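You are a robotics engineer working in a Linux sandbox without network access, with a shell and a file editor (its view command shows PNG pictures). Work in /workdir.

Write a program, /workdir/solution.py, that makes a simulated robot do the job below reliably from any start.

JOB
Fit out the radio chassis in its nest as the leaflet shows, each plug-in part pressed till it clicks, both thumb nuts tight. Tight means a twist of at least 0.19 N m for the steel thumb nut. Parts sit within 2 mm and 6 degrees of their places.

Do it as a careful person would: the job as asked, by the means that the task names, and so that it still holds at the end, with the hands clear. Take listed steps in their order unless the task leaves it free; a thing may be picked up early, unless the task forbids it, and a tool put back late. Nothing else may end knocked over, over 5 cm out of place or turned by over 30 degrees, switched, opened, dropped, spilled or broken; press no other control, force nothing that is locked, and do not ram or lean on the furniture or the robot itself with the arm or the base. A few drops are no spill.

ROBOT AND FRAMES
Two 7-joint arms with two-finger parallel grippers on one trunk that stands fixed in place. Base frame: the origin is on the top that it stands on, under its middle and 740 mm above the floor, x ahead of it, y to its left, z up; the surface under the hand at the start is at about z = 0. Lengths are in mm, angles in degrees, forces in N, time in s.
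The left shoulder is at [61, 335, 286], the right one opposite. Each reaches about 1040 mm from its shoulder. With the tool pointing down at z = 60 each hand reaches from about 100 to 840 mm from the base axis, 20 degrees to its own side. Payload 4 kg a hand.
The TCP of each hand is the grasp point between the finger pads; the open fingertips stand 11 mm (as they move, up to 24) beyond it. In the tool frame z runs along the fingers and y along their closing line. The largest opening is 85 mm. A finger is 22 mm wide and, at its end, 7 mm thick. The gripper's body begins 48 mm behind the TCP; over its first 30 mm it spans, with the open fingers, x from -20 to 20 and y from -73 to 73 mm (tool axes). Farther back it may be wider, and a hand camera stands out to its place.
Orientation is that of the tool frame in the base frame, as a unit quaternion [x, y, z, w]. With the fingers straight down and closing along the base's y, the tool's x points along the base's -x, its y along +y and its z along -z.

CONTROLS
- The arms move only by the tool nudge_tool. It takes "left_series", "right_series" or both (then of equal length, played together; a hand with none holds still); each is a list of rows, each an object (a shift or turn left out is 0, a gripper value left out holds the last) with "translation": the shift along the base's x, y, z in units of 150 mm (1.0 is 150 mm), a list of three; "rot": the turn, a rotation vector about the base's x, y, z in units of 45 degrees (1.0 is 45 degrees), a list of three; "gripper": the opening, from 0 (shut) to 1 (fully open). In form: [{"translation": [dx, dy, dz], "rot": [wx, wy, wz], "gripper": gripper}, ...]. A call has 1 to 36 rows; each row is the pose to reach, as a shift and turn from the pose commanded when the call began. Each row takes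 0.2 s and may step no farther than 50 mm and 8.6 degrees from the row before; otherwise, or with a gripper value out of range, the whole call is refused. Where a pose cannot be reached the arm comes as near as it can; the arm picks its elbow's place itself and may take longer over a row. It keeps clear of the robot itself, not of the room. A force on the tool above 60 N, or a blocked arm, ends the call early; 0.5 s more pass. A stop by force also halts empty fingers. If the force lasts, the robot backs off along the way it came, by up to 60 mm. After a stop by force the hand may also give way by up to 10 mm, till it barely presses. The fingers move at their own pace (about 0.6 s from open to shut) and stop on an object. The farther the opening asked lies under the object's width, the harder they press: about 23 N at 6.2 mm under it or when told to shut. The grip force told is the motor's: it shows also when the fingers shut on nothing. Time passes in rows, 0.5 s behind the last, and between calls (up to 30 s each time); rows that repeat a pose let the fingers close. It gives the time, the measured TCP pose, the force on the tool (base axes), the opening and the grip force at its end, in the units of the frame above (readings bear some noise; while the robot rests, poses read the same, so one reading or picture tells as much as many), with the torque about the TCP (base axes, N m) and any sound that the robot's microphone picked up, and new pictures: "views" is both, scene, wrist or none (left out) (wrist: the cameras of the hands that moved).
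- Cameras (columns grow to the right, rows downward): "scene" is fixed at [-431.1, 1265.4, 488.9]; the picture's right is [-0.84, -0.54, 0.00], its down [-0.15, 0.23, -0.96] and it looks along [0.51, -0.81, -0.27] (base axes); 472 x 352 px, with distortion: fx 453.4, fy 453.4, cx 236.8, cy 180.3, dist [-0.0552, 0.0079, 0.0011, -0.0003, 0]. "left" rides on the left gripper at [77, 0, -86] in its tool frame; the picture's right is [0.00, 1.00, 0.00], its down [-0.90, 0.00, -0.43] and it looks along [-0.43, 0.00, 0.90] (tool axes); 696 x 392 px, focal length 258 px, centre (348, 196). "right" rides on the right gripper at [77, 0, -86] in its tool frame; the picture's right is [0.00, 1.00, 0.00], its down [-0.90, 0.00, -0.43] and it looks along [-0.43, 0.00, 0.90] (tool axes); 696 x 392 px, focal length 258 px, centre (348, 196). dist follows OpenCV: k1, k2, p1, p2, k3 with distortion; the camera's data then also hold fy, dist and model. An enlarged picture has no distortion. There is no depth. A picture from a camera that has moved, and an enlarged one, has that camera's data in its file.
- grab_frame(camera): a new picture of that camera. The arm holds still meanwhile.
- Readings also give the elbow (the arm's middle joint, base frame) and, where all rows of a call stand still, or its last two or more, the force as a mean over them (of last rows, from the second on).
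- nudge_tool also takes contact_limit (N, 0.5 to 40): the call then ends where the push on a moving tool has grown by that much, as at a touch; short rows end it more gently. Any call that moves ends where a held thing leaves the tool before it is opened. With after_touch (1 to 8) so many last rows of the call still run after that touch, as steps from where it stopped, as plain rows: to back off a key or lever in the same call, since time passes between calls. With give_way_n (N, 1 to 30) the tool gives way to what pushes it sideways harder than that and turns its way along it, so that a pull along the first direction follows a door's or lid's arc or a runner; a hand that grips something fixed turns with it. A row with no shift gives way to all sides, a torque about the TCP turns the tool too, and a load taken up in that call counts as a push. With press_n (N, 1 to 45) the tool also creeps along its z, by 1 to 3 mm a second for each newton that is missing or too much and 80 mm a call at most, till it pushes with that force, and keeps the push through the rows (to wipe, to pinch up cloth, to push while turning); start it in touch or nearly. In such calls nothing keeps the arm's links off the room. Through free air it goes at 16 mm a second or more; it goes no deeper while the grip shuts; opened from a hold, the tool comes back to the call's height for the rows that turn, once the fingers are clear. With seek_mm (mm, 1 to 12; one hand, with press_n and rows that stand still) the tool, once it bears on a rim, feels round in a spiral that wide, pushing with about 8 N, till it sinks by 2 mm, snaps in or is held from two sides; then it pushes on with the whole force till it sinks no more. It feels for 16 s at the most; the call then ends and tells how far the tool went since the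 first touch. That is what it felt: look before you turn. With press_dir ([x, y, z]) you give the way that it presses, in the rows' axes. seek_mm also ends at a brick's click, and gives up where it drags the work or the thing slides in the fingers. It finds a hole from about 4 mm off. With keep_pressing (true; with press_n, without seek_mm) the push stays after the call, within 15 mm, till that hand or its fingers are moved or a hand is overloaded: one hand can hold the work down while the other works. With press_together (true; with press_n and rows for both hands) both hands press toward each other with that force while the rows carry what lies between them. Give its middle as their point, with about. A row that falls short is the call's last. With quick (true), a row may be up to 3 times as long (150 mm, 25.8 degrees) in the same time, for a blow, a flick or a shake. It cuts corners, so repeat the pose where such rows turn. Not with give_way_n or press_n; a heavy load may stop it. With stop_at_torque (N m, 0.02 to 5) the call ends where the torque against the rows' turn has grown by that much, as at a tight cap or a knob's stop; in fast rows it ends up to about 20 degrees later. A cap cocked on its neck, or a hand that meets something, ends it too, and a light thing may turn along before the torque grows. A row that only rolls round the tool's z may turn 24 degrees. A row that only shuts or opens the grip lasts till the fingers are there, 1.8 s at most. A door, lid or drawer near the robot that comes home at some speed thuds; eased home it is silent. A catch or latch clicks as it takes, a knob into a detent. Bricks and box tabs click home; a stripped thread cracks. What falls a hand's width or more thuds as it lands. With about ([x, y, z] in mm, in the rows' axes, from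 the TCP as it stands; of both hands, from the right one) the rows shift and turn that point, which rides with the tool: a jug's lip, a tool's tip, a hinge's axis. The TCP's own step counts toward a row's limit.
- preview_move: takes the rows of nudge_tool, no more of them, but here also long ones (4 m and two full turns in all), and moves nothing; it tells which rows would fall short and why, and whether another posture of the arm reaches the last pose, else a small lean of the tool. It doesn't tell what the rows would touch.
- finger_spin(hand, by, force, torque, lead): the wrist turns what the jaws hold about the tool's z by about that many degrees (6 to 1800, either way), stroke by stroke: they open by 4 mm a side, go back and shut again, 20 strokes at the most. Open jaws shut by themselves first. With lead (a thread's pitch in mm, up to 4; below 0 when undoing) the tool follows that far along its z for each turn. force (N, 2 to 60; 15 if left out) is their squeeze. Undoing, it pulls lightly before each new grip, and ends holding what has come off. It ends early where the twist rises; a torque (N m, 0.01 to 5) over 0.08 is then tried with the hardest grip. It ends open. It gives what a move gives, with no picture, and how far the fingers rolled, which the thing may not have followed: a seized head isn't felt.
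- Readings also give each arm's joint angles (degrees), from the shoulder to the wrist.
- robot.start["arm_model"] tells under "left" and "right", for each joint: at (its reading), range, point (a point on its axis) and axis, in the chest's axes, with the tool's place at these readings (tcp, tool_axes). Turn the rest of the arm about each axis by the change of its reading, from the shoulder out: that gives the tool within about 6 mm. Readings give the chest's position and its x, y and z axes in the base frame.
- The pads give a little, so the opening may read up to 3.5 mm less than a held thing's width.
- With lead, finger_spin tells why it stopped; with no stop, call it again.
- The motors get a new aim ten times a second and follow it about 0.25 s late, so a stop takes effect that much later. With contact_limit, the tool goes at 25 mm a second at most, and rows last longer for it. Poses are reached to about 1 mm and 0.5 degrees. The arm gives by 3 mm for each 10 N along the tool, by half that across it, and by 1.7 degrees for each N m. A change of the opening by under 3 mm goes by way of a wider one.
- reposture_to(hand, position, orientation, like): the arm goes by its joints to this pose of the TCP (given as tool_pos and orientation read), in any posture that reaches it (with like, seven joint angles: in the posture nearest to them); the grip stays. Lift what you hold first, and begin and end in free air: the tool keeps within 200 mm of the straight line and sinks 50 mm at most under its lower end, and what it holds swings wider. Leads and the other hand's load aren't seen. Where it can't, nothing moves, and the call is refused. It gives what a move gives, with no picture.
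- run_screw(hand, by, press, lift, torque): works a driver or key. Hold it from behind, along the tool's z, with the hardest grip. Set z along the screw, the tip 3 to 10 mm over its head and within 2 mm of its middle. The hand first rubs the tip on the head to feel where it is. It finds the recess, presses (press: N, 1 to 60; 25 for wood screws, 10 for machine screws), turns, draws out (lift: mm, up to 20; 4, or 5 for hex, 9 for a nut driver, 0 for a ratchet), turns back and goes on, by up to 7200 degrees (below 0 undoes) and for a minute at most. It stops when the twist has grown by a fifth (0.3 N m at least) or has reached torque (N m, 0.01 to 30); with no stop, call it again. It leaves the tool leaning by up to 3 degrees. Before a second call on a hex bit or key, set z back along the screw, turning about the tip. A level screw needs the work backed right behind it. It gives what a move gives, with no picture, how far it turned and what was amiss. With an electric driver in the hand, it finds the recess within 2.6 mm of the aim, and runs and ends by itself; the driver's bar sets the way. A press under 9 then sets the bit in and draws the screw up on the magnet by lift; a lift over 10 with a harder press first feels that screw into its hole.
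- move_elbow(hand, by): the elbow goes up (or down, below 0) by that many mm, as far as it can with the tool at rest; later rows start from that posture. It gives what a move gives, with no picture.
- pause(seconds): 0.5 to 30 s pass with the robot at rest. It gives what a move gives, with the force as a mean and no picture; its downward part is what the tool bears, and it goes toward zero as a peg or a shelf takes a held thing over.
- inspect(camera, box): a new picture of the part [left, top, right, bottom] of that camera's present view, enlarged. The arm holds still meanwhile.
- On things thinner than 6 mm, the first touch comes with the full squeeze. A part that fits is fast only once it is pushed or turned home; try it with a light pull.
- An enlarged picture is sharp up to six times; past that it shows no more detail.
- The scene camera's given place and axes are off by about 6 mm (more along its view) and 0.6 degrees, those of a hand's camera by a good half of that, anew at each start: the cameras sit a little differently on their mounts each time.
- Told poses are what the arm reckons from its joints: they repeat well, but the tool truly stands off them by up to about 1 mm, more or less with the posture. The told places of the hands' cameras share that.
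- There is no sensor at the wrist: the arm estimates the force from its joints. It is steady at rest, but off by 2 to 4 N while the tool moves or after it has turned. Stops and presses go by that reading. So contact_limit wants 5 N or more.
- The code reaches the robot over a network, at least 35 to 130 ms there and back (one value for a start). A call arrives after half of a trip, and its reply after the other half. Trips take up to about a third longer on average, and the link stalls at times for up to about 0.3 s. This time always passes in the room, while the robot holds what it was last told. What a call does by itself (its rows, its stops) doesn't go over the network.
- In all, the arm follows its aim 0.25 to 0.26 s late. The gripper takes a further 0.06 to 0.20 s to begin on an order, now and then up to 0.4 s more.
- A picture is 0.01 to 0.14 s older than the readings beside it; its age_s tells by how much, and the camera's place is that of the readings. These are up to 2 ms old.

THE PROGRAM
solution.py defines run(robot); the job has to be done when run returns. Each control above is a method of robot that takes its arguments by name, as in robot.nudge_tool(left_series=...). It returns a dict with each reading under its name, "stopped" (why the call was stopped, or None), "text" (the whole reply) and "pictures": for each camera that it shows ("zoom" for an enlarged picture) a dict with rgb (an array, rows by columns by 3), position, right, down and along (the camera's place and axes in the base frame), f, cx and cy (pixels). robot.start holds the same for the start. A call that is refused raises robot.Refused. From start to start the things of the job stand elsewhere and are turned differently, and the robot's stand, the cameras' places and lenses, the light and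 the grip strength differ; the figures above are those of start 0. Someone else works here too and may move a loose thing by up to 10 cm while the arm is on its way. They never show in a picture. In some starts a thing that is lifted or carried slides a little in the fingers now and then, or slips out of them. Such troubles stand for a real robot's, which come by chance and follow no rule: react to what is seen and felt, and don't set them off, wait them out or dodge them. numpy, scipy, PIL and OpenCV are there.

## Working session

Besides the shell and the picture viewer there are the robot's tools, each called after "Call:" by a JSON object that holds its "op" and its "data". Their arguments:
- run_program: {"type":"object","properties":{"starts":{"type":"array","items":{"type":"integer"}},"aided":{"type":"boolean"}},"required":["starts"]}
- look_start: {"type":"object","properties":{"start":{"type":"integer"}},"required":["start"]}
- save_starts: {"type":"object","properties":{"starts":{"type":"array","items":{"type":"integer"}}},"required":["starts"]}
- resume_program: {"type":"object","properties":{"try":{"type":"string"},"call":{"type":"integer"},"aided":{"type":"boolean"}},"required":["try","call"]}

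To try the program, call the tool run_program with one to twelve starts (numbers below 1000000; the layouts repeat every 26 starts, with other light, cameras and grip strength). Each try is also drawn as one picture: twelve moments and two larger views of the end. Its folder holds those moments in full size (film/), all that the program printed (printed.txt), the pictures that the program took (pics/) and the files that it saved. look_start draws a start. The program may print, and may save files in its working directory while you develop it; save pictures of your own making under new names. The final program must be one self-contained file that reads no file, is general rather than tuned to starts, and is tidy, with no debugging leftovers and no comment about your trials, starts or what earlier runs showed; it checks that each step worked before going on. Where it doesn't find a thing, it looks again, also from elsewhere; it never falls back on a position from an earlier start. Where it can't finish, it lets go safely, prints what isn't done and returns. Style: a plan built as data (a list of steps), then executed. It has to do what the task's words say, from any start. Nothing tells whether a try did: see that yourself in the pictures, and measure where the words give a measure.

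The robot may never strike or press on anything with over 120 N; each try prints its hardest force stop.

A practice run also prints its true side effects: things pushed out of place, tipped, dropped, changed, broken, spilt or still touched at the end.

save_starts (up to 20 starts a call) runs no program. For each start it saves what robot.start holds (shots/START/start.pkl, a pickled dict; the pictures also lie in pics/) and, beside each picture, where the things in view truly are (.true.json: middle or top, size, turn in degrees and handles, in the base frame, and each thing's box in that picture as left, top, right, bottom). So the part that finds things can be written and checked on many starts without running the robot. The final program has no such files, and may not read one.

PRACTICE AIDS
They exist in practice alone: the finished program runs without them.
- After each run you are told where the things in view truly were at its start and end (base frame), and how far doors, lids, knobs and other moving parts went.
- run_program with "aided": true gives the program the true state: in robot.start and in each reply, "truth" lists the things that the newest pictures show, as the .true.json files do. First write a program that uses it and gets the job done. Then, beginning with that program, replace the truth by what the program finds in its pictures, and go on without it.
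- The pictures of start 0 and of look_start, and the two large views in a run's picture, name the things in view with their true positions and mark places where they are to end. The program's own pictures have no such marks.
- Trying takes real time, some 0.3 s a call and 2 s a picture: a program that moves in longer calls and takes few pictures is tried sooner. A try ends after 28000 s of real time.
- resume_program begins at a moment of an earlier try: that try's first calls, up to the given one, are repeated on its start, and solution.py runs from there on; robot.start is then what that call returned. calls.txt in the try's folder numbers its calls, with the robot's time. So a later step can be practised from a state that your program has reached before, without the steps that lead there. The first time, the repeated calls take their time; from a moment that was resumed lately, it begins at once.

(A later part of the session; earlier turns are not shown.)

```bash
cd /workdir && cat src/g_sight.py src/h_arm.py
```

```text
# ---------------------------------------------------------------- finding things in pictures

def bench_tint(view):
    """The commonest warm colour on the surface in front of the robot."""
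    places = view.on_plane(view.pixels()[::3, ::3], 0)
    tints = tint_of(view.soft[::3, ::3])[(abs(places[..., 0] - 280) < 280) & (abs(places[..., 1]) < 620)]
    tints = tints[(tints[:, 2] > 4.2) & (abs(tints[:, 1] + 0.33) < 0.23) & (abs(tints[:, 0] - 0.11) < 0.19)]
    if not len(tints):
        raise Trouble("the bench is not in view")
    groups = [np.linalg.norm(tints[:, :2] - tint[:2], axis=1) < 0.045 for tint in tints[::1 + len(tints) // 200]]
    return np.median(tints[max(groups, key=np.sum)], 0)


def bench_evidence(view, points):
    """1 where a point shows as bare bench, -1 where it shows as something else, 0 where it does not show."""
    pixels = view.project(points)
    return np.where(view.shows(pixels) & ((points - view.eye) @ view.pose[:3, 2] > 50), view.read(view.bare, pixels) * 2 - 1, 0)


def find_bench(views):
    """The bench's pose: the rectangle of its size that holds the most of its colour."""
    line = np.arange(-1100, 1101, 10.0)
    grid = np.stack(np.meshgrid(line + 250, line, [0.0], indexing="ij"), -1)[:, :, 0]
    evidence = np.array([bench_evidence(view, grid) for view in views])
    bare = cv2.morphologyEx((evidence.max(0) > 0).astype(np.uint8), cv2.MORPH_OPEN, np.ones((3, 3)))
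    worth = np.where(bare, 1, -0.5 * evidence.any(0)).astype(np.float32)
    found = []
    for yaw in np.arange(-80, 80.1, 0.5):
        turned = cv2.warpAffine(worth, cv2.getRotationMatrix2D((110, 110), -yaw, 1), worth.shape)
        sums = cv2.boxFilter(turned, -1, (BENCH_SIZE[::-1] // 10 + 1).astype(int), normalize=False, borderType=cv2.BORDER_CONSTANT)
        found.append((sums.max(), yaw, *line[list(np.unravel_index(sums.argmax(), sums.shape))]))
    _, yaw, x, y = max(found)
    return at(250, 0, 0, yaw) @ at(x, y)


def on_bench(bench, points, inset=0.0):
    return (np.abs(apply(inverse(bench), points)[..., :2]) < BENCH_SIZE / 2 - inset).all(-1)


def leaflet_shape():
    shape, face = Shape(8.0), unit((0, -264, 135))
    for a, b in zip(LEAFLET_SHEET, np.roll(LEAFLET_SHEET, 1, 0)):
        shape.line(a, b, face, unit((a + b) / 2 - LEAFLET_SHEET.mean(0)), -1)
    return shape


LEAFLET, BENCH = leaflet_shape(), Shape(16.0).rect(0, 0, *BENCH_SIZE, 0, 1)


def find_leaflet(views, bench):
    """The leaflet's pose: where a sheet that faces the robot has bare bench just outside its edges alone."""
    edge, out = LEAFLET.rows[::2, :3], LEAFLET.rows[::2, 9:12]
    rings = np.stack([np.maximum(edge + 12 * out, [-999, -999, 0]) - 6 * Y, edge - 8 * out, edge - 30 * out])
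    guesses = [bench @ at(*guess) for guess in itertools.product(range(180, 321, 8), range(-300, 301, 10), [0], range(-108, -71, 3))]
    points = np.array([apply(guess, rings) for guess in guesses])
    score = sum((bench_evidence(view, points) > 0).sum(2) @ [1, -1, -1] for view in views)
    return guesses[score.argmax()]


def true_up(views, shape, pose):
    """The pose of the bench or the leaflet, fitted to the borders of the bare bench."""
    return refine([view.silhouette() for view in views], shape, pose, (10, 10, 0.01, 0.01, 0.01, 2), (24, 16, 10, 6))[0]


WHITE = (-0.07, 0.18)


def resemblance(tints, kind):
    """How like a kind's colour each tint is, from 0 to 1; glare weakens a colour but keeps its hue."""
    red, blue = np.subtract(kind.tint[:2], WHITE)
    strength = np.hypot(red, blue)
    axes = at(yaw=np.degrees(np.arctan2(blue, red)))[:3, :3] / [0.085 + 0.28 * strength, 0.075 + 0.08 * strength, 0.42]
    return np.exp(-0.5 * (((tints - np.float32(kind.tint)) @ np.float32(axes)) ** 2).sum(-1))


def top_points(kind, pose):
    """Points spread over the upper face of a thing."""
    x, y, length, width, low, high = max(kind.blocks, key=lambda block: block[2] * block[3])
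    half = np.array([length, width, high - low]) / 2
    up = np.abs(pose[2, :3]).argmax()
    lines = [np.linspace(-0.7, 0.7, 9) * half[k] if k != up else [np.sign(pose[2, k]) * half[k]] for k in range(3)]
    return apply(pose @ at(x, y, (low + high) / 2), list(itertools.product(*lines)))


def filled(view, kind, pose):
    """The share of a thing's top that shows in its colour; 0 if too little of it shows."""
    pixels = view.project(top_points(kind, pose))
    pixels = pixels[view.shows(pixels)]
    return ((resemblance(view.read(view.tints, pixels), kind) > 0.1) & ~view.read(view.bare, pixels)).mean() if len(pixels) > 40 else 0.0


def apartness(view, kind, pose):
    """From 0 to 1, how bare a narrow ring round a thing is; more of its own colour there counts most against it."""
    points = apply(pose, kind.hull)
    ring = (view.cover(points, 5) > view.cover(points, 2)) & (view.hidden == 0)
    if not ring.any():
        return 0.0
    odd = ~view.bare[ring]
    return (1 - 0.6 * odd.mean()) * (1 - (odd & (resemblance(view.tints[ring], kind) > 0.3)).mean()) ** 2


def shown(view, kind, pose):
    return view.shows(view.outline(kind.shape_at(pose), pose)[1]).mean()


def settle(views, kind, pose, reach):
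    """The exact pose of a thing that rests near a guess, and how well its edges fit there."""
    reaches = [r for r in (8, 5, 3, 2, 1.4, 1, 0.6, 0.4) if 0.8 / views[0].scale(pose[:3, 3]) <= r <= reach] or [reach]
    if kind is BOARD:
        return refine(views, kind.shape, pose, (5, 5, 6, 4, 4, 3), reaches)

    def place(x, _=None):
        return shifted(swung(pose, kind.middle(pose), x[2]), (x[0], x[1], 0))

    slack = (4, 4, 0.01 if kind.round and tilt_of(pose) < 10 else min(8, 400 / kind.size[0]))
    x, quality = fit(views, kind.shape_at(pose), place, slack, reaches)
    return place(x), quality


def judge(view, kind, guess, reach):
    """The (score, pose) for a thing near a guess: by its edges, its colour, and how well it shows."""
    pose, quality = settle([view], kind, guess, reach)
    return quality * np.sqrt(filled(view, kind, pose)) * min(1, shown(view, kind, pose) / 0.9) ** 2 * apartness(view, kind, pose), pose


def could_be(view, kind, pixels):
    """Those of a patch's pixels that have a kind's colour, if the patch may well hold such a thing; or None."""
    length, width, height = kind.size
    alike = pixels[resemblance(view.read(view.tints, pixels), kind) > 0.15]
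    area = view.scale(view.on_plane(pixels.mean(0), 0)) ** -2
    fits = len(alike) * area > 0.1 * length * width and len(pixels) * area < 12 * (length + height) * (width + height)
    return alike.tolist() if fits else None


def recognise(view, kind, blob, up=Z):
    """The best (score, pose) for a thing with that direction up within a patch, given as a layer of the picture."""
    pixels = np.argwhere(blob & ~view.bare & (view.hidden == 0))[:, ::-1]
    alike = len(pixels) and could_be(view, kind, pixels)
    if not alike:
        return 0.0, None
    rest = kind.resting(up)
    *sides, height = np.ptp(apply(rest, kind.hull), axis=0)
    places = view.on_plane(alike[::3], 0.8 * height)
    middle = np.median(places, 0)
    step = np.clip(max(sides) / 40, 1.5, 4)
    radius = np.clip(np.percentile(np.linalg.norm(places - middle, axis=1), 95) - max(sides) / 4, 7 * step, 12 * step)
    yaws = [0] if kind.period(up) == 30 else np.arange(0, kind.period(up), min(10, np.degrees(2.5 * step / max(sides))))
    guesses = [at(*middle[:2], 6 if kind is BOARD else 0, yaw) @ rest for yaw in yaws]
    return best_of(judge(view, kind, guess, 2 * step) for _, guess in search(view, kind.shape_at(rest), guesses, radius, step)[:4])


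def best_of(results):
    return max(results, key=lambda result: result[0])


def find_again(view, kind, pose):
    """The (score, pose) for a thing that should be at about that pose; of its like turns, the nearest."""
    up = kind.up_at(pose)
    score, found = best_of([judge(view, kind, pose, 2), judge(view, kind, pose, 5),
                            recognise(view, kind, view.cover(apply(pose, kind.hull), 12) > 0, up)])
    if kind.period(up) == 30:
        return score, shifted(pose, (found - pose)[:3, 3])
    likes = [swung(found, kind.middle(found), turn) for turn in range(0, 360, kind.period(up))]
    return score, min(likes, key=lambda like: gap(like, pose)[1])


def markedness(views, kind, pose):
    """How much more a box's faces depart from their own colour where its marks should be than elsewhere."""
    half, marked, plain = np.array(kind.size) / 2, [], []
    for view, axis, side in itertools.product(views, range(3), (1, -1)):
        lines = [np.arange(1.6 - h, h - 1.5, 0.6) if k != axis else [side * h] for k, h in enumerate(half)]
        points = np.array(list(itertools.product(*lines))) + half * Z
        pixels = view.project(apply(pose, points))
        if side * pose[:3, axis] @ unit(view.eye - apply(pose, points.mean(0))) > 0.2 and view.shows(pixels).all():
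            tints = view.read(view.tints, pixels)
            departure = np.linalg.norm(tints - np.median(tints, 0), axis=1)
            inside = Space([block_solid(np.eye(4), *mark) for mark in kind.marks]).distance(points) < 0
            marked += list(departure[inside])
            plain += list(departure[~inside])
    return np.mean(marked) - np.mean(plain) if marked else None


def study(views, kind, near, ups):
    """The (quality, pose) for a thing near a point that views from several sides agree on."""
    region = near + corners(-np.ones(3), np.ones(3)) * (max(kind.size) / 2 + 4)
    found = [recognise(view, kind, view.cover(region, 0) > 0, up) for view in views for up in ups]
    fits = [settle(views, kind, pose, 3)[::-1] for score, pose in found if score > 0.15]
    quality, pose = best_of(fits + [(0.0, None)])
    if pose is None or len(ups) == 1 or not kind.marks:
        return quality, pose
    frame = at(*kind.middle(pose)[:2], 0, yaw_of(pose @ inverse(kind.resting(kind.up_at(pose)))))
    likes = [settle(views, kind, frame @ at(yaw=turn) @ kind.resting(up), 2)[::-1]
             for up in ups for turn in range(0, kind.symmetry if abs(up[2]) else 360, 90)]
    likes = [like for like in likes if like[0] > quality - 0.15]
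    note("likes", [(kind.up_at(p), round(q, 2), markedness(views, kind, p)) for q, p in likes])  # dev

    def credit(like):
        marks = markedness(views, kind, like[1])
        return 0.5 * like[0] + 0.02 * is_upright(like[1]) + (0.04 if marks is None else marks)

    return max(likes, key=credit)


def bench_layer(view, bench):
    """The part of the picture that lies within the bench's edges."""
    bare = view.bare & (view.hidden == 0) & on_bench(bench, view.on_plane(view.pixels(), 0), -10)
    bare = cv2.morphologyEx(bare.astype(np.uint8), cv2.MORPH_OPEN, np.ones((5, 5)))
    layer = np.zeros_like(bare)
    if bare.any():
        cv2.fillConvexPoly(layer, cv2.convexHull(cv2.findNonZero(bare)), 1)
    return cv2.erode(layer, np.ones((5, 5))) > 0


def blobs(view, within):
    """Layers for the patches that are not bare bench, the largest first."""
    odd = cv2.morphologyEx((within & ~view.bare & (view.hidden == 0)).astype(np.uint8), cv2.MORPH_OPEN, np.ones((2, 2)))
    count, labels, stats, middles = cv2.connectedComponentsWithStats(cv2.morphologyEx(odd, cv2.MORPH_CLOSE, np.ones((3, 3))))
    areas = {k: stats[k, cv2.CC_STAT_AREA] / view.scale(view.on_plane(middles[k], 10)) ** 2 for k in range(1, count)}
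    return [labels == k for k in sorted(areas, key=areas.get, reverse=True) if areas[k] > 60]


def steep(eye, points, angle=42):
    """Whether points are seen from no farther off the vertical than that."""
    return np.linalg.norm((points - eye)[..., :2], axis=-1) < eye[2] * np.tan(np.radians(angle))


def redness(views, point):
    """How red the pictures are round a point."""
    spots = point + np.array(list(itertools.product((-1.5, 0, 1.5), repeat=3)))
    return sum(view.read(view.tints, view.project(spots))[:, 0].max() for view in views if view.shows(view.project(point)))


# ---------------------------------------------------------------- one arm

class Arm:
    """An arm with its gripper and camera. Its poses are given as its camera sees the room."""

    def __init__(self, robot, side):
        self.robot, self.side = robot, side
        self.mount = np.eye(4)      # how the camera sits off its told place
        self.offsets = []           # the tool's place by the camera's data less its reading
        self.bench = None           # the bench's tint in this camera
        self.chassis = None         # where this arm finds the chassis
        self.sounds = []
        self.load = self.held = None
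        self.read(robot.start)
        self.aim = self.reading

    def read(self, reply):
        self.reading = pose_of(reply[f"{self.side}_tool_pos"])
        self.reading[:3, :3] = Rotation.from_quat(reply[f"{self.side}_orientation"]).as_matrix()
        self.joints = np.array(reply[f"{self.side}_joint angles"], float)
        self.opening = reply[f"{self.side}_grip_width"]
        self.stopped = reply["stopped"]
        self.sounds += re.findall(r"snap|click|pop|thud", " ".join(re.findall(r"heard:.*", reply["text"])))

    def call(self, control, **arguments):
        try:
            reply = getattr(self.robot, control)(**arguments)
        except self.robot.Refused as refusal:
            raise Trouble(f"the robot refused a move: {refusal}") from None
        self.read(reply)
        return reply

    @property
    def bias(self):
        return np.mean(self.offsets[-6:], 0) if self.offsets else np.zeros(3)

    @property
    def pose(self):
        return shifted(self.reading, self.bias)

    def check(self, goal):
        """Makes sure that the tool has come to its goal and still holds its load."""
        distance, angle = gap(self.reading, goal)
        self.aim = self.reading if self.stopped or distance > 4 or angle > 3 else goal
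        if self.load and self.opening < 0.5 * min(self.load.kind.size):
            raise Trouble(f"the {self.load.kind.name} left the fingers")
        return self.aim is goal

    def swing(self, pose, joints):
        """Goes to a pose by the joints."""
        goal = shifted(pose, -self.bias)
        self.call("reposture_to", hand=self.side, position=goal[:3, 3].tolist(),
                  orientation=Rotation.from_matrix(goal[:3, :3]).as_quat().tolist(), like=joints.tolist())
        if not self.check(goal):
            raise Trouble(f"the arm did not reach its posture: {self.stopped}")

    def shift(self, pose, step, opening=None, **limits):
        """Goes straight to a pose, in rows of that length; tells whether it got there."""
        goal = shifted(pose, -self.bias)
        way, turn = goal[:3, 3] - self.aim[:3, 3], turn_of(goal @ inverse(self.aim))
        count = int(np.clip(np.ceil(max(np.linalg.norm(way) / step, np.linalg.norm(turn) / 6)), 1, 35))
        rows = [{"translation": (way * share / 150).tolist(), "rot": (turn * share / 45).tolist()}
                for share in [*np.arange(1, count + 1) / count, 1]]
        if opening is not None:
            rows[0]["gripper"] = opening / 85
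        self.call("nudge_tool", **{f"{self.side}_series": rows}, **limits)
        return self.check(goal)

    def move(self, pose, step=25.0, opening=None):
        if not self.shift(pose, step, opening):
            raise Trouble(f"the hand did not reach its place: {self.stopped}")

    def rise(self, height, step=25.0):
        self.move(shifted(self.aim, self.bias + height * Z), step)

    def push(self, pose, force, step):
        """Goes straight down to a pose till it meets that force; tells whether it met it."""
        if self.shift(pose, step, contact_limit=force):
            return False
        self.aim = shifted(pose, [-self.bias[0], -self.bias[1], self.reading[2, 3] - pose[2, 3]])
        return True

    def feel(self, pose, force, step):
        """Like push, but a stop counts only when it comes twice at one height."""
        height = np.inf
        while self.push(pose, force, step):
            if self.reading[2, 3] > height - 0.8:
                return True
            height = self.reading[2, 3]
        return False

    def grip(self, opening):
        self.call("nudge_tool", **{f"{self.side}_series": [{"gripper": opening / 85}] * 3})

    def rest(self):
        self.call("pause", seconds=0.5)

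    def picture(self, points=None):
        """A view from the camera, enlarged to some points if they are given, with the fingers marked."""
        if points is None:
            picture = self.robot.grab_frame(camera=self.side)["pictures"][self.side]
        else:
            local = apply(inverse(self.pose @ CAMERA @ self.mount), points)
            pixels = (PICTURE / 2 + FOCAL_LENGTH * local[:, :2] / np.maximum(local[:, 2:], 10)).clip(0, PICTURE)
            box = np.r_[np.minimum(pixels.min(0), PICTURE - 16), np.maximum(pixels.max(0), pixels.min(0) + 16).clip(0, PICTURE)]
            picture = self.robot.inspect(camera=self.side, box=box.tolist())["pictures"]["zoom"]
        view = View(picture, self.mount)
        self.offsets.append((view.told @ inverse(CAMERA))[:3, 3] - self.reading[:3, 3])
        self.hide_fingers(view)
        return view

    def hide_fingers(self, view):
        tool, tip, half = view.told @ inverse(CAMERA), fingertip(self.opening), self.opening / 2
        for s in (1, -1):
            view.hide(apply(tool, corners((-11.5, s * (half + 0.5), tip - 40), (11.5, s * (half + 9), tip))), 0.5)
            view.hide(apply(tool, corners((-20, s * (half - 3), tip - 75), (20, s * (half + 32), tip - 38))), 1)
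            view.hide(apply(tool, corners((-20, 0, -90), (20, s * (half + 25), -46))), 1)

    def balls(self):
        return body_balls(self.side, self.joints, hand_balls(self.opening))[0]

    def carrying(self):
        """The hand with its load, as balls in the tool frame."""
        hand = hand_balls(self.opening)
        if not self.load:
            return hand
        length, width, _ = self.load.kind.size
        foot = [(x, y, 4) for x in np.linspace(-length / 2, length / 2, 2 + length // 20)
                for y in np.linspace(-width / 2, width / 2, 2 + width // 20)]
        return np.vstack([hand, np.c_[apply(self.held, foot), np.full(len(foot), 4)]])
```

```bash
cd /workdir && cat src/i_cell.py
```

```text
# ---------------------------------------------------------------- both arms in the room: moving and looking

SURVEY_HEIGHT = 340.0
RECOGNISED = 0.45       # the least score at which a thing counts as found


class Cell:
    """The robot in its room: brings the arms about safely and keeps track of where things are."""

    def __init__(self, robot):
        self.arms = {side: Arm(robot, side) for side in SHOULDER}
        self.shunned = []
        views = [self.start_view(name, picture) for name, picture in robot.start["pictures"].items()]
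        bench = true_up(views, BENCH, find_bench(views))
        self.room = Room(bench, true_up(views, LEAFLET, find_leaflet(views, bench)))
        grid = [(x, y, 0) for x in range(-380, 381, 20) for y in range(-580, 581, 20)]
        cells = apply(bench, grid)
        near = np.min([np.linalg.norm((cells - shoulder)[:, :2], axis=1) for shoulder in SHOULDER.values()], 0) < 850
        self.cells = cells[near & (Space(self.room.uprights()).distance(cells + 10 * Z) > 0)]
        self.seen_bare = np.zeros(len(self.cells), bool)
        self.outlooks = [(side, pose, self.covered_from(pose)) for side, pose in self.outlook_poses()
                         if joints_for(side, pose) is not None]
        self.wide_views = []

    def start_view(self, name, picture):
        view = View(picture)
        if name in self.arms:
            self.arms[name].hide_fingers(view)
        self.hide_robot(view, name)
        bench = bench_tint(view)
        if name in self.arms:
            self.arms[name].bench = bench
        return view.compare(bench)

    def hide_robot(self, view, camera):
        for side, arm in self.arms.items():
            for solid in ball_solids(arm.balls()[:ARM_BALLS if side == camera else None]):
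                view.hide(solid.points(), 8)
        for solid in TRUNK:
            view.hide(np.maximum(solid.points(), [-np.inf, -np.inf, 0]), 5)

    def other(self, arm):
        return next(other for other in self.arms.values() if other is not arm)

    # moving

    def travel(self, station):
        """Brings an arm to the first pose of a station; the other one gives way."""
        arm = self.arms[station.side]
        hand, solids = arm.carrying(), self.room.solids(without=arm.load)
        try:
            way = route(arm.side, arm.joints, station.joints[0], hand, Space(solids))
            if way is not None:
                track = np.vstack([sweep(a, b)[::2] for a, b in zip([arm.joints, *way], way)] + [station.joints])
                self.give_way(self.other(arm), body_balls(arm.side, track, hand).reshape(-1, 4))
                way = route(arm.side, arm.joints, station.joints[0], hand, Space(solids + ball_solids(self.other(arm).balls(), 10)))
            if way is None:
                raise Trouble("there is no free way for the arm")
            self.follow(arm, way[:-1])
            arm.swing(station.poses[0], station.joints[0])
        except Trouble:
            self.shunned.append((station.side, station.poses[0]))
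            raise
        return arm

    @staticmethod
    def follow(arm, way):
        for joints in way:
            arm.swing(links(arm.side, joints)[2][0], joints)

    def give_way(self, arm, needed):
        """Takes an idle arm to a posture well away from some balls, unless it is already."""
        hand = arm.carrying()

        def room_left(joints):
            balls = body_balls(arm.side, joints, hand)[0]
            return (cdist(balls[:, :3], needed[:, :3]) - balls[:, 3:] - needed[:, 3]).min()

        def worth(joints):
            tool = links(arm.side, joints)[2][0, :3, 3]
            aside = min(500, np.linalg.norm((tool - self.room.bench[:3, 3])[:2])) + 0.3 * tool[2]
            return min(90, room_left(joints)) + 0.1 * aside - 0.1 * np.abs(joints - arm.joints).max()

        now = room_left(arm.joints)
        if now > 50:
            return
        space = Space(self.room.solids() + ball_solids(self.other(arm).balls(), 10))
        places = [joints for joints in waypoints(arm.side, {np.clip(arm.joints[6], -100, 100)})
                  if space.clearance(body_balls(arm.side, joints, hand)).min() > 15 and room_left(joints) > now + 8]
        for joints in sorted(places, key=worth, reverse=True)[:4]:
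            way = route(arm.side, arm.joints, joints, hand, space)
            if way is not None:
                return self.follow(arm, way)

    # looking

    def look(self, arm, points=None, without=None):
        """A view in which the robot, the leaflet and the known things but one are marked as of no use."""
        view = arm.picture(points)
        self.hide_robot(view, arm.side)
        view.compare(arm.bench)
        if points is None and arm.pose[2, 3] > 250:
            self.wide_views.append(copy.deepcopy(view))
            self.room.bench = true_up(self.wide_views, BENCH, self.room.bench)
            self.room.leaflet = true_up(self.wide_views, LEAFLET, self.room.leaflet)
        view.hide(apply(self.room.leaflet, np.vstack([LEAFLET_SHEET, LEAFLET_SHEET[:2] * [1, -1, 0]])), 4)
        for thing in self.room.things:
            if thing is not without:
                self.hide_thing(view, thing)
        if without and not without.fitted:
            view.hidden[view.cover(apply(without.pose, without.kind.outer()), 3) > 0] = 0
            arm.hide_fingers(view)
        return view

    @staticmethod
    def hide_thing(view, thing):
        for block in thing.kind.blocks + (((0, 0, 166, 136, 0, 9),) if thing.kind is BOARD else ()):
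            view.hide(block_solid(thing.pose, *block).points(), 3)

    @staticmethod
    def outlook_poses():
        for side, azimuth, reach, roll in itertools.product(SHOULDER, range(-120, 121, 20), (260, 380, 500, 610), (0, 80, -80, 160, -160)):
            yield side, upright_tool(side, *apply(at(*SHOULDER[side][:2], SURVEY_HEIGHT, azimuth), reach * X), roll)

    def covered_from(self, pose):
        """Which cells of the bench the camera would show well from a tool pose."""
        camera = pose @ CAMERA
        local = apply(inverse(camera), self.cells)
        pixels = PICTURE / 2 + FOCAL_LENGTH * local[:, :2] / np.maximum(local[:, 2:], 1)
        covered = ((pixels > 25) & (pixels < [670, 220])).all(1) & steep(camera[:3, 3], self.cells)
        covered[covered] = Space(self.room.uprights()).in_sight(camera[:3, 3], self.cells[covered] + 20 * Z)
        return covered

    def missing(self, kinds):
        """Those of a list of kinds, which may repeat, that are not among the known things."""
        known = [thing.kind for thing in self.room.things]
        return [kind for kind in dict.fromkeys(kinds) if known.count(kind) < kinds.count(kind)]

    def survey(self, kinds, around=None, spread=150.0, tries=14):
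        """Looks over the bench, first round a place if one is given, till things of all these kinds are known."""
        interest = np.ones(len(self.cells))
        if around is not None:
            interest = 0.01 + np.exp(-0.5 * (np.linalg.norm((self.cells - around)[:, :2], axis=1) / spread) ** 2)
        outlooks = list(self.outlooks)
        for _ in range(tries):
            if not self.missing(kinds):
                return
            station, covered = self.best_outlook(outlooks, interest)
            try:
                arm = self.travel(station)
            except Trouble as trouble:
                note("survey trouble", trouble)  # dev
                continue
            arm.rest()
            interest *= np.where(self.scan(arm, kinds), 0.01, np.where(covered, 0.4, 1))
        if self.missing(kinds):
            raise Trouble("not found: " + ", ".join(kind.name for kind in self.missing(kinds)))

    def best_outlook(self, outlooks, interest):
        """Takes the most telling outlook that can be reached off the list."""
        def worth(outlook):
            side, pose, covered = outlook
            return interest[covered].sum() / (1 + np.abs(joints_for(side, pose) - self.arms[side].joints).max() / 400)

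        space = Space(self.room.solids())
        outlooks.sort(key=worth)
        while outlooks:
            side, pose, covered = outlooks.pop()
            station = station_for(side, [pose], hand_balls(self.arms[side].opening), space)
            if station and station.cost < 8:
                return station, covered
        raise Trouble("there is no place left to look from")

    def scan(self, arm, kinds):
        """Looks closely at each unknown patch in view; gives the cells that are then accounted for."""
        view = self.look(arm)
        within, unclear = bench_layer(view, self.room.bench), np.zeros_like(view.hidden)
        while self.missing(kinds):
            blob = next(iter(blobs(view, within & (unclear == 0))), None)
            if blob is None:
                break
            pixels = np.argwhere(blob)[:, ::-1]
            thing = None
            if steep(view.eye, view.on_plane(pixels.mean(0), 0), 50) and any(
                    could_be(view, kind, pixels) for kind in self.missing(kinds)):
                thing = self.identify(arm, view, blob, kinds)
            if thing:
                self.room.things.append(thing)
                self.hide_thing(view, thing)
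            else:
                unclear |= cv2.dilate(blob.astype(np.uint8), np.ones((3, 3)))
        pixels = view.project(self.cells)
        plain = cv2.erode((within & view.bare & (view.hidden == 0)).astype(np.uint8), np.ones((9, 9)))
        self.seen_bare |= view.shows(pixels) & (view.read(plain, pixels) > 0)
        known = Space(self.room.solids()[3:]).distance(self.cells + 5 * Z) < 0
        note("scan", [kind.name for kind in self.missing(kinds)], self.room.bench[:2, 3], self.room.leaflet[:2, 3])  # dev
        return known | view.shows(pixels) & (view.read(plain, pixels) > 0) & steep(view.eye, self.cells)

    def identify(self, arm, view, blob, kinds):
        """The thing that a patch shows in an enlarged picture, or None."""
        pixels = np.argwhere(blob)[:, ::-1]
        room = 14 * view.scale(view.on_plane(pixels.mean(0), 0))
        close = self.look(arm, view.on_plane(corners(pixels.min(0) - room, pixels.max(0) + room), 0))
        layer = view.read(cv2.dilate(blob.astype(np.uint8), np.ones((5, 5))), view.project(close.on_plane(close.pixels(), 0))) > 0
        results = [(*recognise(close, kind, layer), kind) for kind in self.missing(kinds)]
        score, pose, kind = best_of(results)
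        note("identify", view.on_plane(pixels.mean(0), 10), [(k.name, round(s, 2)) for s, _, k in results if s > 0.02])  # dev
        keep("blob", (close, layer, [(s, p, k.name) for s, p, k in results]))  # dev
        return Thing(kind, pose) if score > RECOGNISED else None

    def calibrate(self, arm, chassis):
        """Finds how the camera sits on the hand, and the chassis's exact place, from views of it from all round."""
        views, space = [], Space(self.room.solids())
        shifts = sorted(itertools.product(range(-60, 61, 30), range(-60, 61, 30), (0, 50)), key=np.linalg.norm)
        for roll in sorted((-135, -45, 45, 135), reverse=bool(arm.joints[6] > 0)):
            poses = (upright_tool(arm.side, *chassis.pose[:3, 3] + shift + 170 * Z, roll) @ at(-10) for shift in shifts)
            stations = (station_for(arm.side, [pose], hand_balls(arm.opening), space) for pose in poses)
            station = next((station for station in stations if station and station.cost < 8), None)
            if station:
                self.travel(station).rest()
                views.append(self.look(arm, apply(chassis.pose, CHASSIS.outer(6)), without=chassis))

        def place(x, view):
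            return view.pose @ inverse(view.told @ pose_of(x[3:6], x[6:9])) @ chassis.pose @ at(x[0], x[1], 0, x[2])

        if len(views) < 3:
            raise Trouble("the chassis cannot be seen from enough sides")
        x, quality = fit(views, CHASSIS.shape, place, (10, 10, 3, 4, 4, 4, 0.5, 0.5, 0.5), (8, 6, 4, 3, 2, 1.5, 1, 0.6, 0.4))
        note("calibrate", x, quality)  # dev
        if quality < 0.5:
            raise Trouble("the chassis does not show clearly")
        arm.mount, pose = pose_of(x[3:6], x[6:9]), chassis.pose @ at(x[0], x[1], 0, x[2])
        for view in views:
            view.pose = view.told @ arm.mount
        chassis.pose = arm.chassis = max((pose, pose @ at(yaw=180)), key=lambda pose: redness(views, apply(pose, RED_PIN)))
        note("chassis", chassis.pose[:3, 3], yaw_of(chassis.pose), [redness(views, apply(p, RED_PIN)) for p in (pose, pose @ at(yaw=180))])  # dev
        self.wide_views = []
```

```bash
cd /workdir && cat src/j_job.py; cat build.sh; cat dev/wrap.py; ls dev runs
```

```text
# ---------------------------------------------------------------- the job

NUDGES = [(0, 0), (0, 0), (1.3, 0), (-1.3, 0), (0, 1), (0, -1)]
NUT_TORQUE = 0.22       # N m, a little over what counts as tight


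class Job(Cell):
    """Carries out the steps of the plan."""

    def prepare(self):
        self.survey([CHASSIS], self.room.bench[:3, 3], 100)
        self.chassis, self.board, self.last_place = self.room.things[0], None, None
        self.chassis.fitted = True
        for arm in sorted(self.arms.values(), key=lambda arm: gap(arm.pose, self.chassis.pose)[0]):
            self.calibrate(arm, self.chassis)
        self.survey([step.kind for step in PLAN])
        keep("room", (self.room.bench, self.room.leaflet, [(t.kind.name, t.pose) for t in self.room.things], self.cells, self.seen_bare))  # dev

    def do(self, step):
        """Fits one part; after a trouble it tidies up, looks for the part and begins anew."""
        for _ in range(8):
            try:
                self.survey([other.kind for other in PLAN if other.kind is step.kind], self.last_place)
                thing, transfer, final = self.choose(step)
                note("STEP", step.title, transfer.take.side, "pitch", round(tilt_of(transfer.grasp.pose)), "cost", round(transfer.cost), "final", final, thing.pose[:3, 3])  # dev
                arm = self.take(thing, transfer)
                self.travel(transfer.leave)
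                if not final:
                    self.set_down(arm, transfer.goal)
                    continue
                getattr(self, step.action)(arm, step, inverse(self.chassis.pose) @ transfer.goal)
                return
            except Trouble as trouble:
                note("TROUBLE", trouble)  # dev
                last = trouble
                self.recover()
        raise last

    def recover(self):
        """Frees the hands: a load goes back to where it was taken from."""
        for arm in self.arms.values():
            arm.rest()
            if arm.load and arm.opening < 0.5 * min(arm.load.kind.size):
                thing, arm.load = arm.load, None
                thing.pose = arm.pose @ arm.held
                self.lose(thing)
            if arm.pose[2, 3] < 130:
                arm.rise(135 - arm.pose[2, 3], 10)
            if arm.load:
                take = self.taken
                self.travel(Station(arm.side, take.poses[::-1], take.joints[::-1], take.hand, 0))
                self.set_down(arm, arm.load.pose)

    def choose(self, step):
        """The part to take, how to move it, and whether that move fits it or only brings it nearer."""
        goal, options = self.chassis.pose @ at(*step.place), []
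        postures = {side: arm.joints for side, arm in self.arms.items()}
        for thing in [thing for thing in self.room.things if thing.kind is step.kind and not thing.fitted]:
            planner = Planner(self.room, thing, self.shunned, postures)
            transfer = planner.direct(thing.pose, goal, step.action)
            options += [(transfer.cost, thing, transfer, True)] if transfer else []
            easiest = planner.easiest_take() if not transfer or transfer.cost > 30 else None
            if easiest and (not transfer or easiest[0] + 25 < transfer.cost):
                transfer = planner.via_bench(*easiest, self.free_spots(thing), goal, step.action)
                options += [(transfer.cost + 20, thing, transfer, False)] if transfer else []
        if not options:
            raise Trouble(f"the {step.kind.name} is out of reach")
        return min(options, key=lambda option: option[0])[1:]

    def free_spots(self, thing):
        """Places on the bench with room for a thing and the fingers, spread out, those near the chassis first."""
        needed = np.hypot(*thing.kind.size[:2]) / 2 + 25
        taken = self.cells[~self.seen_bare & (np.linalg.norm(self.cells - thing.pose[:3, 3], axis=1) > needed - 15)]
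        free = ((cdist(self.cells, taken).min(1) > needed - 5) & on_bench(self.room.bench, self.cells, needed + 20)
                & (Space(self.room.solids(without=thing)[1:]).distance(self.cells + 5 * Z) > needed))
        spots = []
        for cell in sorted(self.cells[free], key=lambda cell: np.linalg.norm(cell - self.chassis.pose[:3, 3])):
            if all(np.linalg.norm(cell - spot) > 70 for spot in spots):
                spots.append(cell)
        return spots[:20]

    def take(self, thing, transfer):
        """Grips a thing where a close look shows it, and lifts it."""
        kind, grasp = thing.kind, transfer.grasp
        arm = self.travel(transfer.take)
        arm.grip(grasp.width + 12)
        view = self.look(arm, apply(thing.pose, kind.outer(10)), without=thing)
        score, pose = find_again(view, kind, thing.pose)
        note("hover", kind.name, score, filled(view, kind, pose), (pose - thing.pose)[:3, 3], gap(pose, thing.pose)[1])  # dev
        keep("hover", (view, kind.name, thing.pose, pose))  # dev
        if score < 0.8 * RECOGNISED:
            self.lose(thing)
            raise Trouble(f"the {kind.name} is no longer where it was")
        moved, thing.pose, tool = max(gap(pose, thing.pose)), pose, pose @ grasp.pose
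        if moved > 8:
            raise Trouble(f"the {kind.name} has been moved")
        arm.move(shifted(tool, 22 * Z))
        if arm.feel(tool, 7, 3):
            self.shunned.append((arm.side, transfer.take.poses[0]))
            raise Trouble(f"the fingers met something beside the {kind.name}")
        arm.grip(0)
        if abs(arm.opening - grasp.width) > 2.5:
            arm.grip(grasp.width + 12)
            raise Trouble(f"the fingers did not close on the {kind.name}")
        self.taken = transfer.take
        miss = inverse(arm.pose) @ tool
        arm.load, arm.held = thing, pose_of(miss[:3, 3] * [1, 0, 1], turn_of(miss) * Y) @ inverse(grasp.pose)
        arm.rise(CARRY_HEIGHT)
        return arm

    def lose(self, thing):
        self.room.things.remove(thing)
        self.last_place = thing.pose[:3, 3]

    def let_go(self, arm, pose, fitted):
        thing, arm.load = arm.load, None
        thing.pose, thing.fitted = pose, fitted
        arm.grip(arm.opening + 6)
        arm.rise(max(35, CARRY_HEIGHT - pose[2, 3]))

    def set_down(self, arm, goal):
        """Stands the load on the bench."""
        self.check_load(arm)
        tool = goal @ inverse(arm.held)
        arm.move(shifted(tool, 38 * Z))
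        arm.feel(shifted(tool, 6 * Z), 6, 4)
        arm.feel(shifted(tool, -4 * Z), 6, 1.5)
        height = (arm.pose @ arm.held)[2, 3] - goal[2, 3]
        note("set down", height)  # dev
        if height > 4:
            raise Trouble("something is in the way on the bench")
        self.let_go(arm, goal, False)

    def check_load(self, arm):
        """Looks at the load, and corrects how it is held if it has slid."""
        thing, kind = arm.load, arm.load.kind
        view = self.close_view(arm, thing)
        slack = (3, 0.2, 3, 0.3, 4, 0.3) if kind.size[0] > 100 else (0.01, 0.2, 4, 0.01, 0.01, 0.3)
        grip = at(*apply(inverse(arm.held), fingertip(arm.opening) * Z - 5 * Z))
        grip[:3, :3] = arm.held[:3, :3].T

        def place(x, _=None):
            return arm.pose @ arm.held @ grip @ pose_of(x[:3], x[3:]) @ inverse(grip)

        x, quality = fit([view], kind.shape, place, slack, (4, 3, 2, 1.4, 1, 0.6, 0.4))
        note("in hand", kind.name, x, quality)  # dev
        keep("held", (view, kind.name, arm.pose, arm.held, arm.opening))  # dev
        if kind.size[0] > 100 or x[2] > 2:
            arm.held = inverse(arm.pose) @ place(x)
        return view

    def close_view(self, arm, thing):
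        view = arm.picture(apply(arm.pose @ arm.held, thing.kind.outer(25)))
        return view.compare(arm.bench)

    def plug(self, arm, step, place):
        """Presses the load into its socket till it clicks."""
        kind = step.kind
        arm.move(shifted(arm.chassis @ place @ inverse(arm.held), 35 * Z))
        view = self.check_load(arm)
        for thing in self.room.things:
            if thing.fitted and thing is not self.board and thing is not self.chassis:
                view.hide(apply(thing.pose, thing.kind.outer()), 1)
        view.hide(apply(arm.pose @ arm.held, kind.outer()), 1.5)
        board, quality = refine([view], BOARD.shape, arm.chassis @ self.board_place, (0.7, 0.7, 0.3, 0.1, 0.1, 0.2), (1.5, 1, 0.6, 0.4))
        note("board", (inverse(arm.chassis @ self.board_place) @ board)[:3, 3], quality)  # dev
        seat = board @ at(z=-BOARD_LEVEL) @ place
        for nudge in NUDGES:
            tool = seat @ at(*nudge) @ inverse(arm.held)
            arm.move(shifted(tool, (kind.rim + 2.5) * Z), 12)
            arm.sounds.clear()
            for force in (9, 14, 19, 23):
                (arm.feel if force < 10 else arm.push)(shifted(tool, -9 * Z), force, 1)
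                height = (arm.pose @ arm.held)[2, 3] - seat[2, 3]
                note("plug", nudge, force, round(height, 1), (inverse(seat) @ arm.pose @ arm.held)[:2, 3], arm.sounds)  # dev
                if "snap" in arm.sounds:
                    self.let_go(arm, seat, True)
                    self.verify(arm, seat, kind)  # dev
                    return
                if height > kind.rim - (1.1 if force < 10 else 2.0):
                    break
        raise Trouble(f"the {kind.name} does not click into its socket")

    def verify(self, arm, seat, kind):  # dev
        view = arm.picture(apply(seat, kind.outer(10))).compare(arm.bench)  # dev
        keep("seated", (view, kind.name, seat))  # dev
        note("seated", kind.name, arm.sounds)  # dev

    def thread_on(self, arm, step, place, rest):
        """Lowers the load over the studs till it rests at about that height over its place; gives its seat."""
        seat = arm.chassis @ place
        above = STUD_TOP + 3 - seat[2, 3]
        arm.move(shifted(seat @ inverse(arm.held), (above + 4) * Z))
        self.check_load(arm)
        for nudge in NUDGES:
            tool = seat @ at(*nudge) @ inverse(arm.held)
            arm.move(shifted(tool, above * Z), 12)
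            if not arm.feel(shifted(tool, max(rest + 2, above - 10) * Z), 6, 1.5):
                if not arm.feel(shifted(tool, (rest + 2) * Z), 7, 3):
                    arm.feel(shifted(tool, (rest - 5) * Z), 7, 1.5)
            height = (arm.pose @ arm.held)[2, 3] - seat[2, 3]
            note("thread on", nudge, round(height, 1), (inverse(seat) @ arm.pose @ arm.held)[:2, 3])  # dev
            if height < rest + 1.5:
                return seat
        raise Trouble(f"the {step.kind.name} does not go over the studs")

    def lay(self, arm, step, place):
        thing = arm.load
        seat = self.thread_on(arm, step, place, 0)
        self.let_go(arm, seat, True)
        if step.kind is BOARD:
            view = arm.picture(apply(seat, BOARD.outer(4)))
            pose, quality = refine([view], BOARD.shape, seat, (1, 1, 3, 1, 1, 1), (2, 1.4, 1, 0.6, 0.4))
            self.board, self.board_place = thing, inverse(arm.chassis) @ pose
            note("board seated", self.board_place[:3, 3], turn_of(self.board_place), quality)  # dev
            self.board_place = at(*self.board_place[:2, 3], BOARD_LEVEL, yaw_of(self.board_place))
        else:  # dev
            self.verify(arm, seat, step.kind)  # dev

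    def screw(self, arm, step, place):
        thing = arm.load
        seat = self.thread_on(arm, step, place, 6.6)
        thing.pose, thing.fitted, arm.load = seat, True, None
        tool = seat @ inverse(arm.held)
        for turn, torque in ((1080, 0.2), (1080, 0.2), (720, NUT_TORQUE), (720, NUT_TORQUE)):
            reply = arm.call("finger_spin", hand=arm.side, by=turn, force=15, torque=torque, lead=1.0)
            arm.aim = arm.reading
            view = arm.picture(apply(seat, NUT.outer(8)))
            pose, quality = refine([view], NUT.shape, shifted(seat, 3 * Z), (0.2, 0.2, 4, 0.01, 0.01, 0.01), (4, 3, 2, 1, 0.6, 0.4))
            height = pose[2, 3] - seat[2, 3]
            note("spun", height, quality, arm.pose[:3, 3] - tool[:3, 3], reply["text"][-300:].replace("\n", " | "))  # dev
            keep("nut", (view, seat))  # dev
            centred = arm.pose.copy()
            centred[:3, 3] = tool[:3, 3] + (np.clip(height, 0, 6.6) + 2) * Z
            arm.move(centred)
            if "torque asked" in reply["text"] and height < 1.2:
                arm.call("finger_spin", hand=arm.side, by=120, force=15, torque=0.3, lead=0.0)
                arm.aim = arm.reading
                return arm.rise(40)
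        raise Trouble("the nut does not come tight")


def run(robot):
    job = Job(robot)
    job.prepare()
    for step in PLAN:
        try:  # dev
            job.do(step)
        except Trouble as trouble:  # dev
            print("FAILED", step.title, trouble)  # dev
    print("done")  # dev
#!/bin/bash
# build.sh final | MAIN
cd /workdir
if [ "$1" = final ]; then cat src/*.py | grep -v '# dev$' > solution.py; else (cat src/*.py dev/wrap.py; cat $2 </dev/null; echo "MAIN = $1") > solution.py; fi
python3 -c "import ast;ast.parse(open('solution.py').read())"


# ---- development wrapper
import pickle, time, traceback
np.set_printoptions(precision=2, suppress=True, linewidth=200)
LOG = None; NOW = [0.0]; COUNT = [0]; CALLS = [0]; TRUTH = [None]
def note(*a):
    LOG.write(f"[{NOW[0]:.0f} #{CALLS[0]}] " + " ".join(str(x) for x in a).replace('np.float64', '').replace('np.float32', '').replace('array', '') + "\n"); LOG.flush()
def slim(x):
    if isinstance(x, View):
        return dict(view=1, jpg=cv2.imencode('.png', x.rgb.astype(np.uint8))[1], told=x.told, pose=x.pose, f=x.f, middle=x.middle, hidden=np.packbits(x.hidden > 0),
                    bench=None if x.tints is None else tint_of(x.soft[0, 0]) - x.tints[0, 0])
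    if isinstance(x, np.ndarray) and x.dtype == bool and x.ndim == 2: return dict(bits=np.packbits(x), shape=x.shape)
    if isinstance(x, (list, tuple)): return [slim(y) for y in x]
    return x
def keep(name, data):
    COUNT[0] += 1
    pickle.dump((slim(data), TRUTH[0]), open(f"{COUNT[0]:03d}_{name}.pkl", "wb")); note("   kept", f"{COUNT[0]:03d}_{name}")
class Proxy:
    def __init__(s, robot): s.r = robot; s.start = robot.start; s.Refused = robot.Refused
    def __getattr__(s, name):
        def call(**k):
            side = k.get('hand') or k.get('camera') or ('left' if 'left_series' in k else 'right' if 'right_series' in k else s.side)
            s.side = side
            try: r = getattr(s.r, name)(**k)
            except s.r.Refused as e:
                note('   REFUSED', name, k.get('position'), k.get('like'), e); raise
            NOW[0] = r.get('t', NOW[0]); CALLS[0] += 1; TRUTH[0] = r.get('truth', TRUTH[0])
            if name not in ('grab_frame', 'inspect', 'pause'):
                extra = [l for l in r['text'].split('\n') if not l.startswith(('left_', 'right_', 'chest', 't:', 'stopped in', 'left joints', 'right joints', 'truth'))]
                rows = k.get(side + '_series')
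                what = f"{np.array(rows[-1].get('translation', [0, 0, 0])) * 150} g={rows[0].get('gripper', -1 / 85) * 85:.0f} lim={k.get('contact_limit')}" if rows else np.round(k['like']).astype(int) if 'like' in k else {a: b for a, b in k.items() if a != 'hand'}
                note('     ', side[0], name[:5], what, '->', r[side + '_tool_pos'], 'w', r[side + '_grip_width'], 'F', r[side + '_contact_force'], *([np.round(r[side + '_joint angles']).astype(int)] if not rows else []), (r['stopped'] or '')[:150], *extra)
            return r
        return call
plain_run = globals().get('run')
def survey_only(robot):
    cell = Cell(robot)
    cell.survey([CHASSIS], cell.room.bench[:3, 3], 100)
    chassis = cell.room.things[0]
    for arm in sorted(cell.arms.values(), key=lambda arm: np.linalg.norm((arm.pose - chassis.pose)[:2, 3])): cell.calibrate(arm, chassis)
    try: cell.survey([step.kind for step in PLAN])
    finally:
        pickle.dump((cell.room.bench, cell.room.leaflet, [(t.kind.name, t.pose) for t in cell.room.things], cell.cells, cell.seen_bare), open('room.pkl', 'wb'))
        print('found', len(cell.room.things), 'at', NOW[0])
def run(robot):
    global LOG
    LOG = open('log.txt', 'w'); t = time.time()
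    try: MAIN(Proxy(robot))
    except Exception as e: print('CRASH', repr(e)[:200]); note(traceback.format_exc())
    print('robot time', NOW[0], 'real', round(time.time() - t), 'cpu', round(time.process_time()))
dev:
b1.py
b2.py
b3.py
ba.py
ba_board.py
ba_ch.py
ba_parts.py
base0.py
bench.py
benches.pkl
board_fit.pkl
c1.py
c2.py
c3.py
ch_fit.pkl
col0.py
e1.py
e2.py
e3.py
h1.py
k1.py
l1.py
l2.py
lg.sh
lib.py
m1.py
mast.py
mock.py
mont.py
ortho.py
p1.py
pr.sh
r1.py
rect.py
rooms.pkl
s1.py
st1.py
t1.py
t2.py
t3.py
t3b.py
t4.py
t5.py
t_common.py
tmask.py
v1.py
wrap.py

runs:
002_start1
004_start0
005_start1
006_start1
007_start1
008_start1
009_start1
010_start1
011_start1
012_start1
013_start1
014_start1
015_start1
016_start1
017_start1
018_start0
018_start14
018_start4
019_start0
020_start0
021_start1
022_start1
023_start4
024_start10
024_start11
024_start14
024_start15
024_start16
024_start2
024_start21
024_start25
024_start3
024_start6
024_start7
024_start9
```

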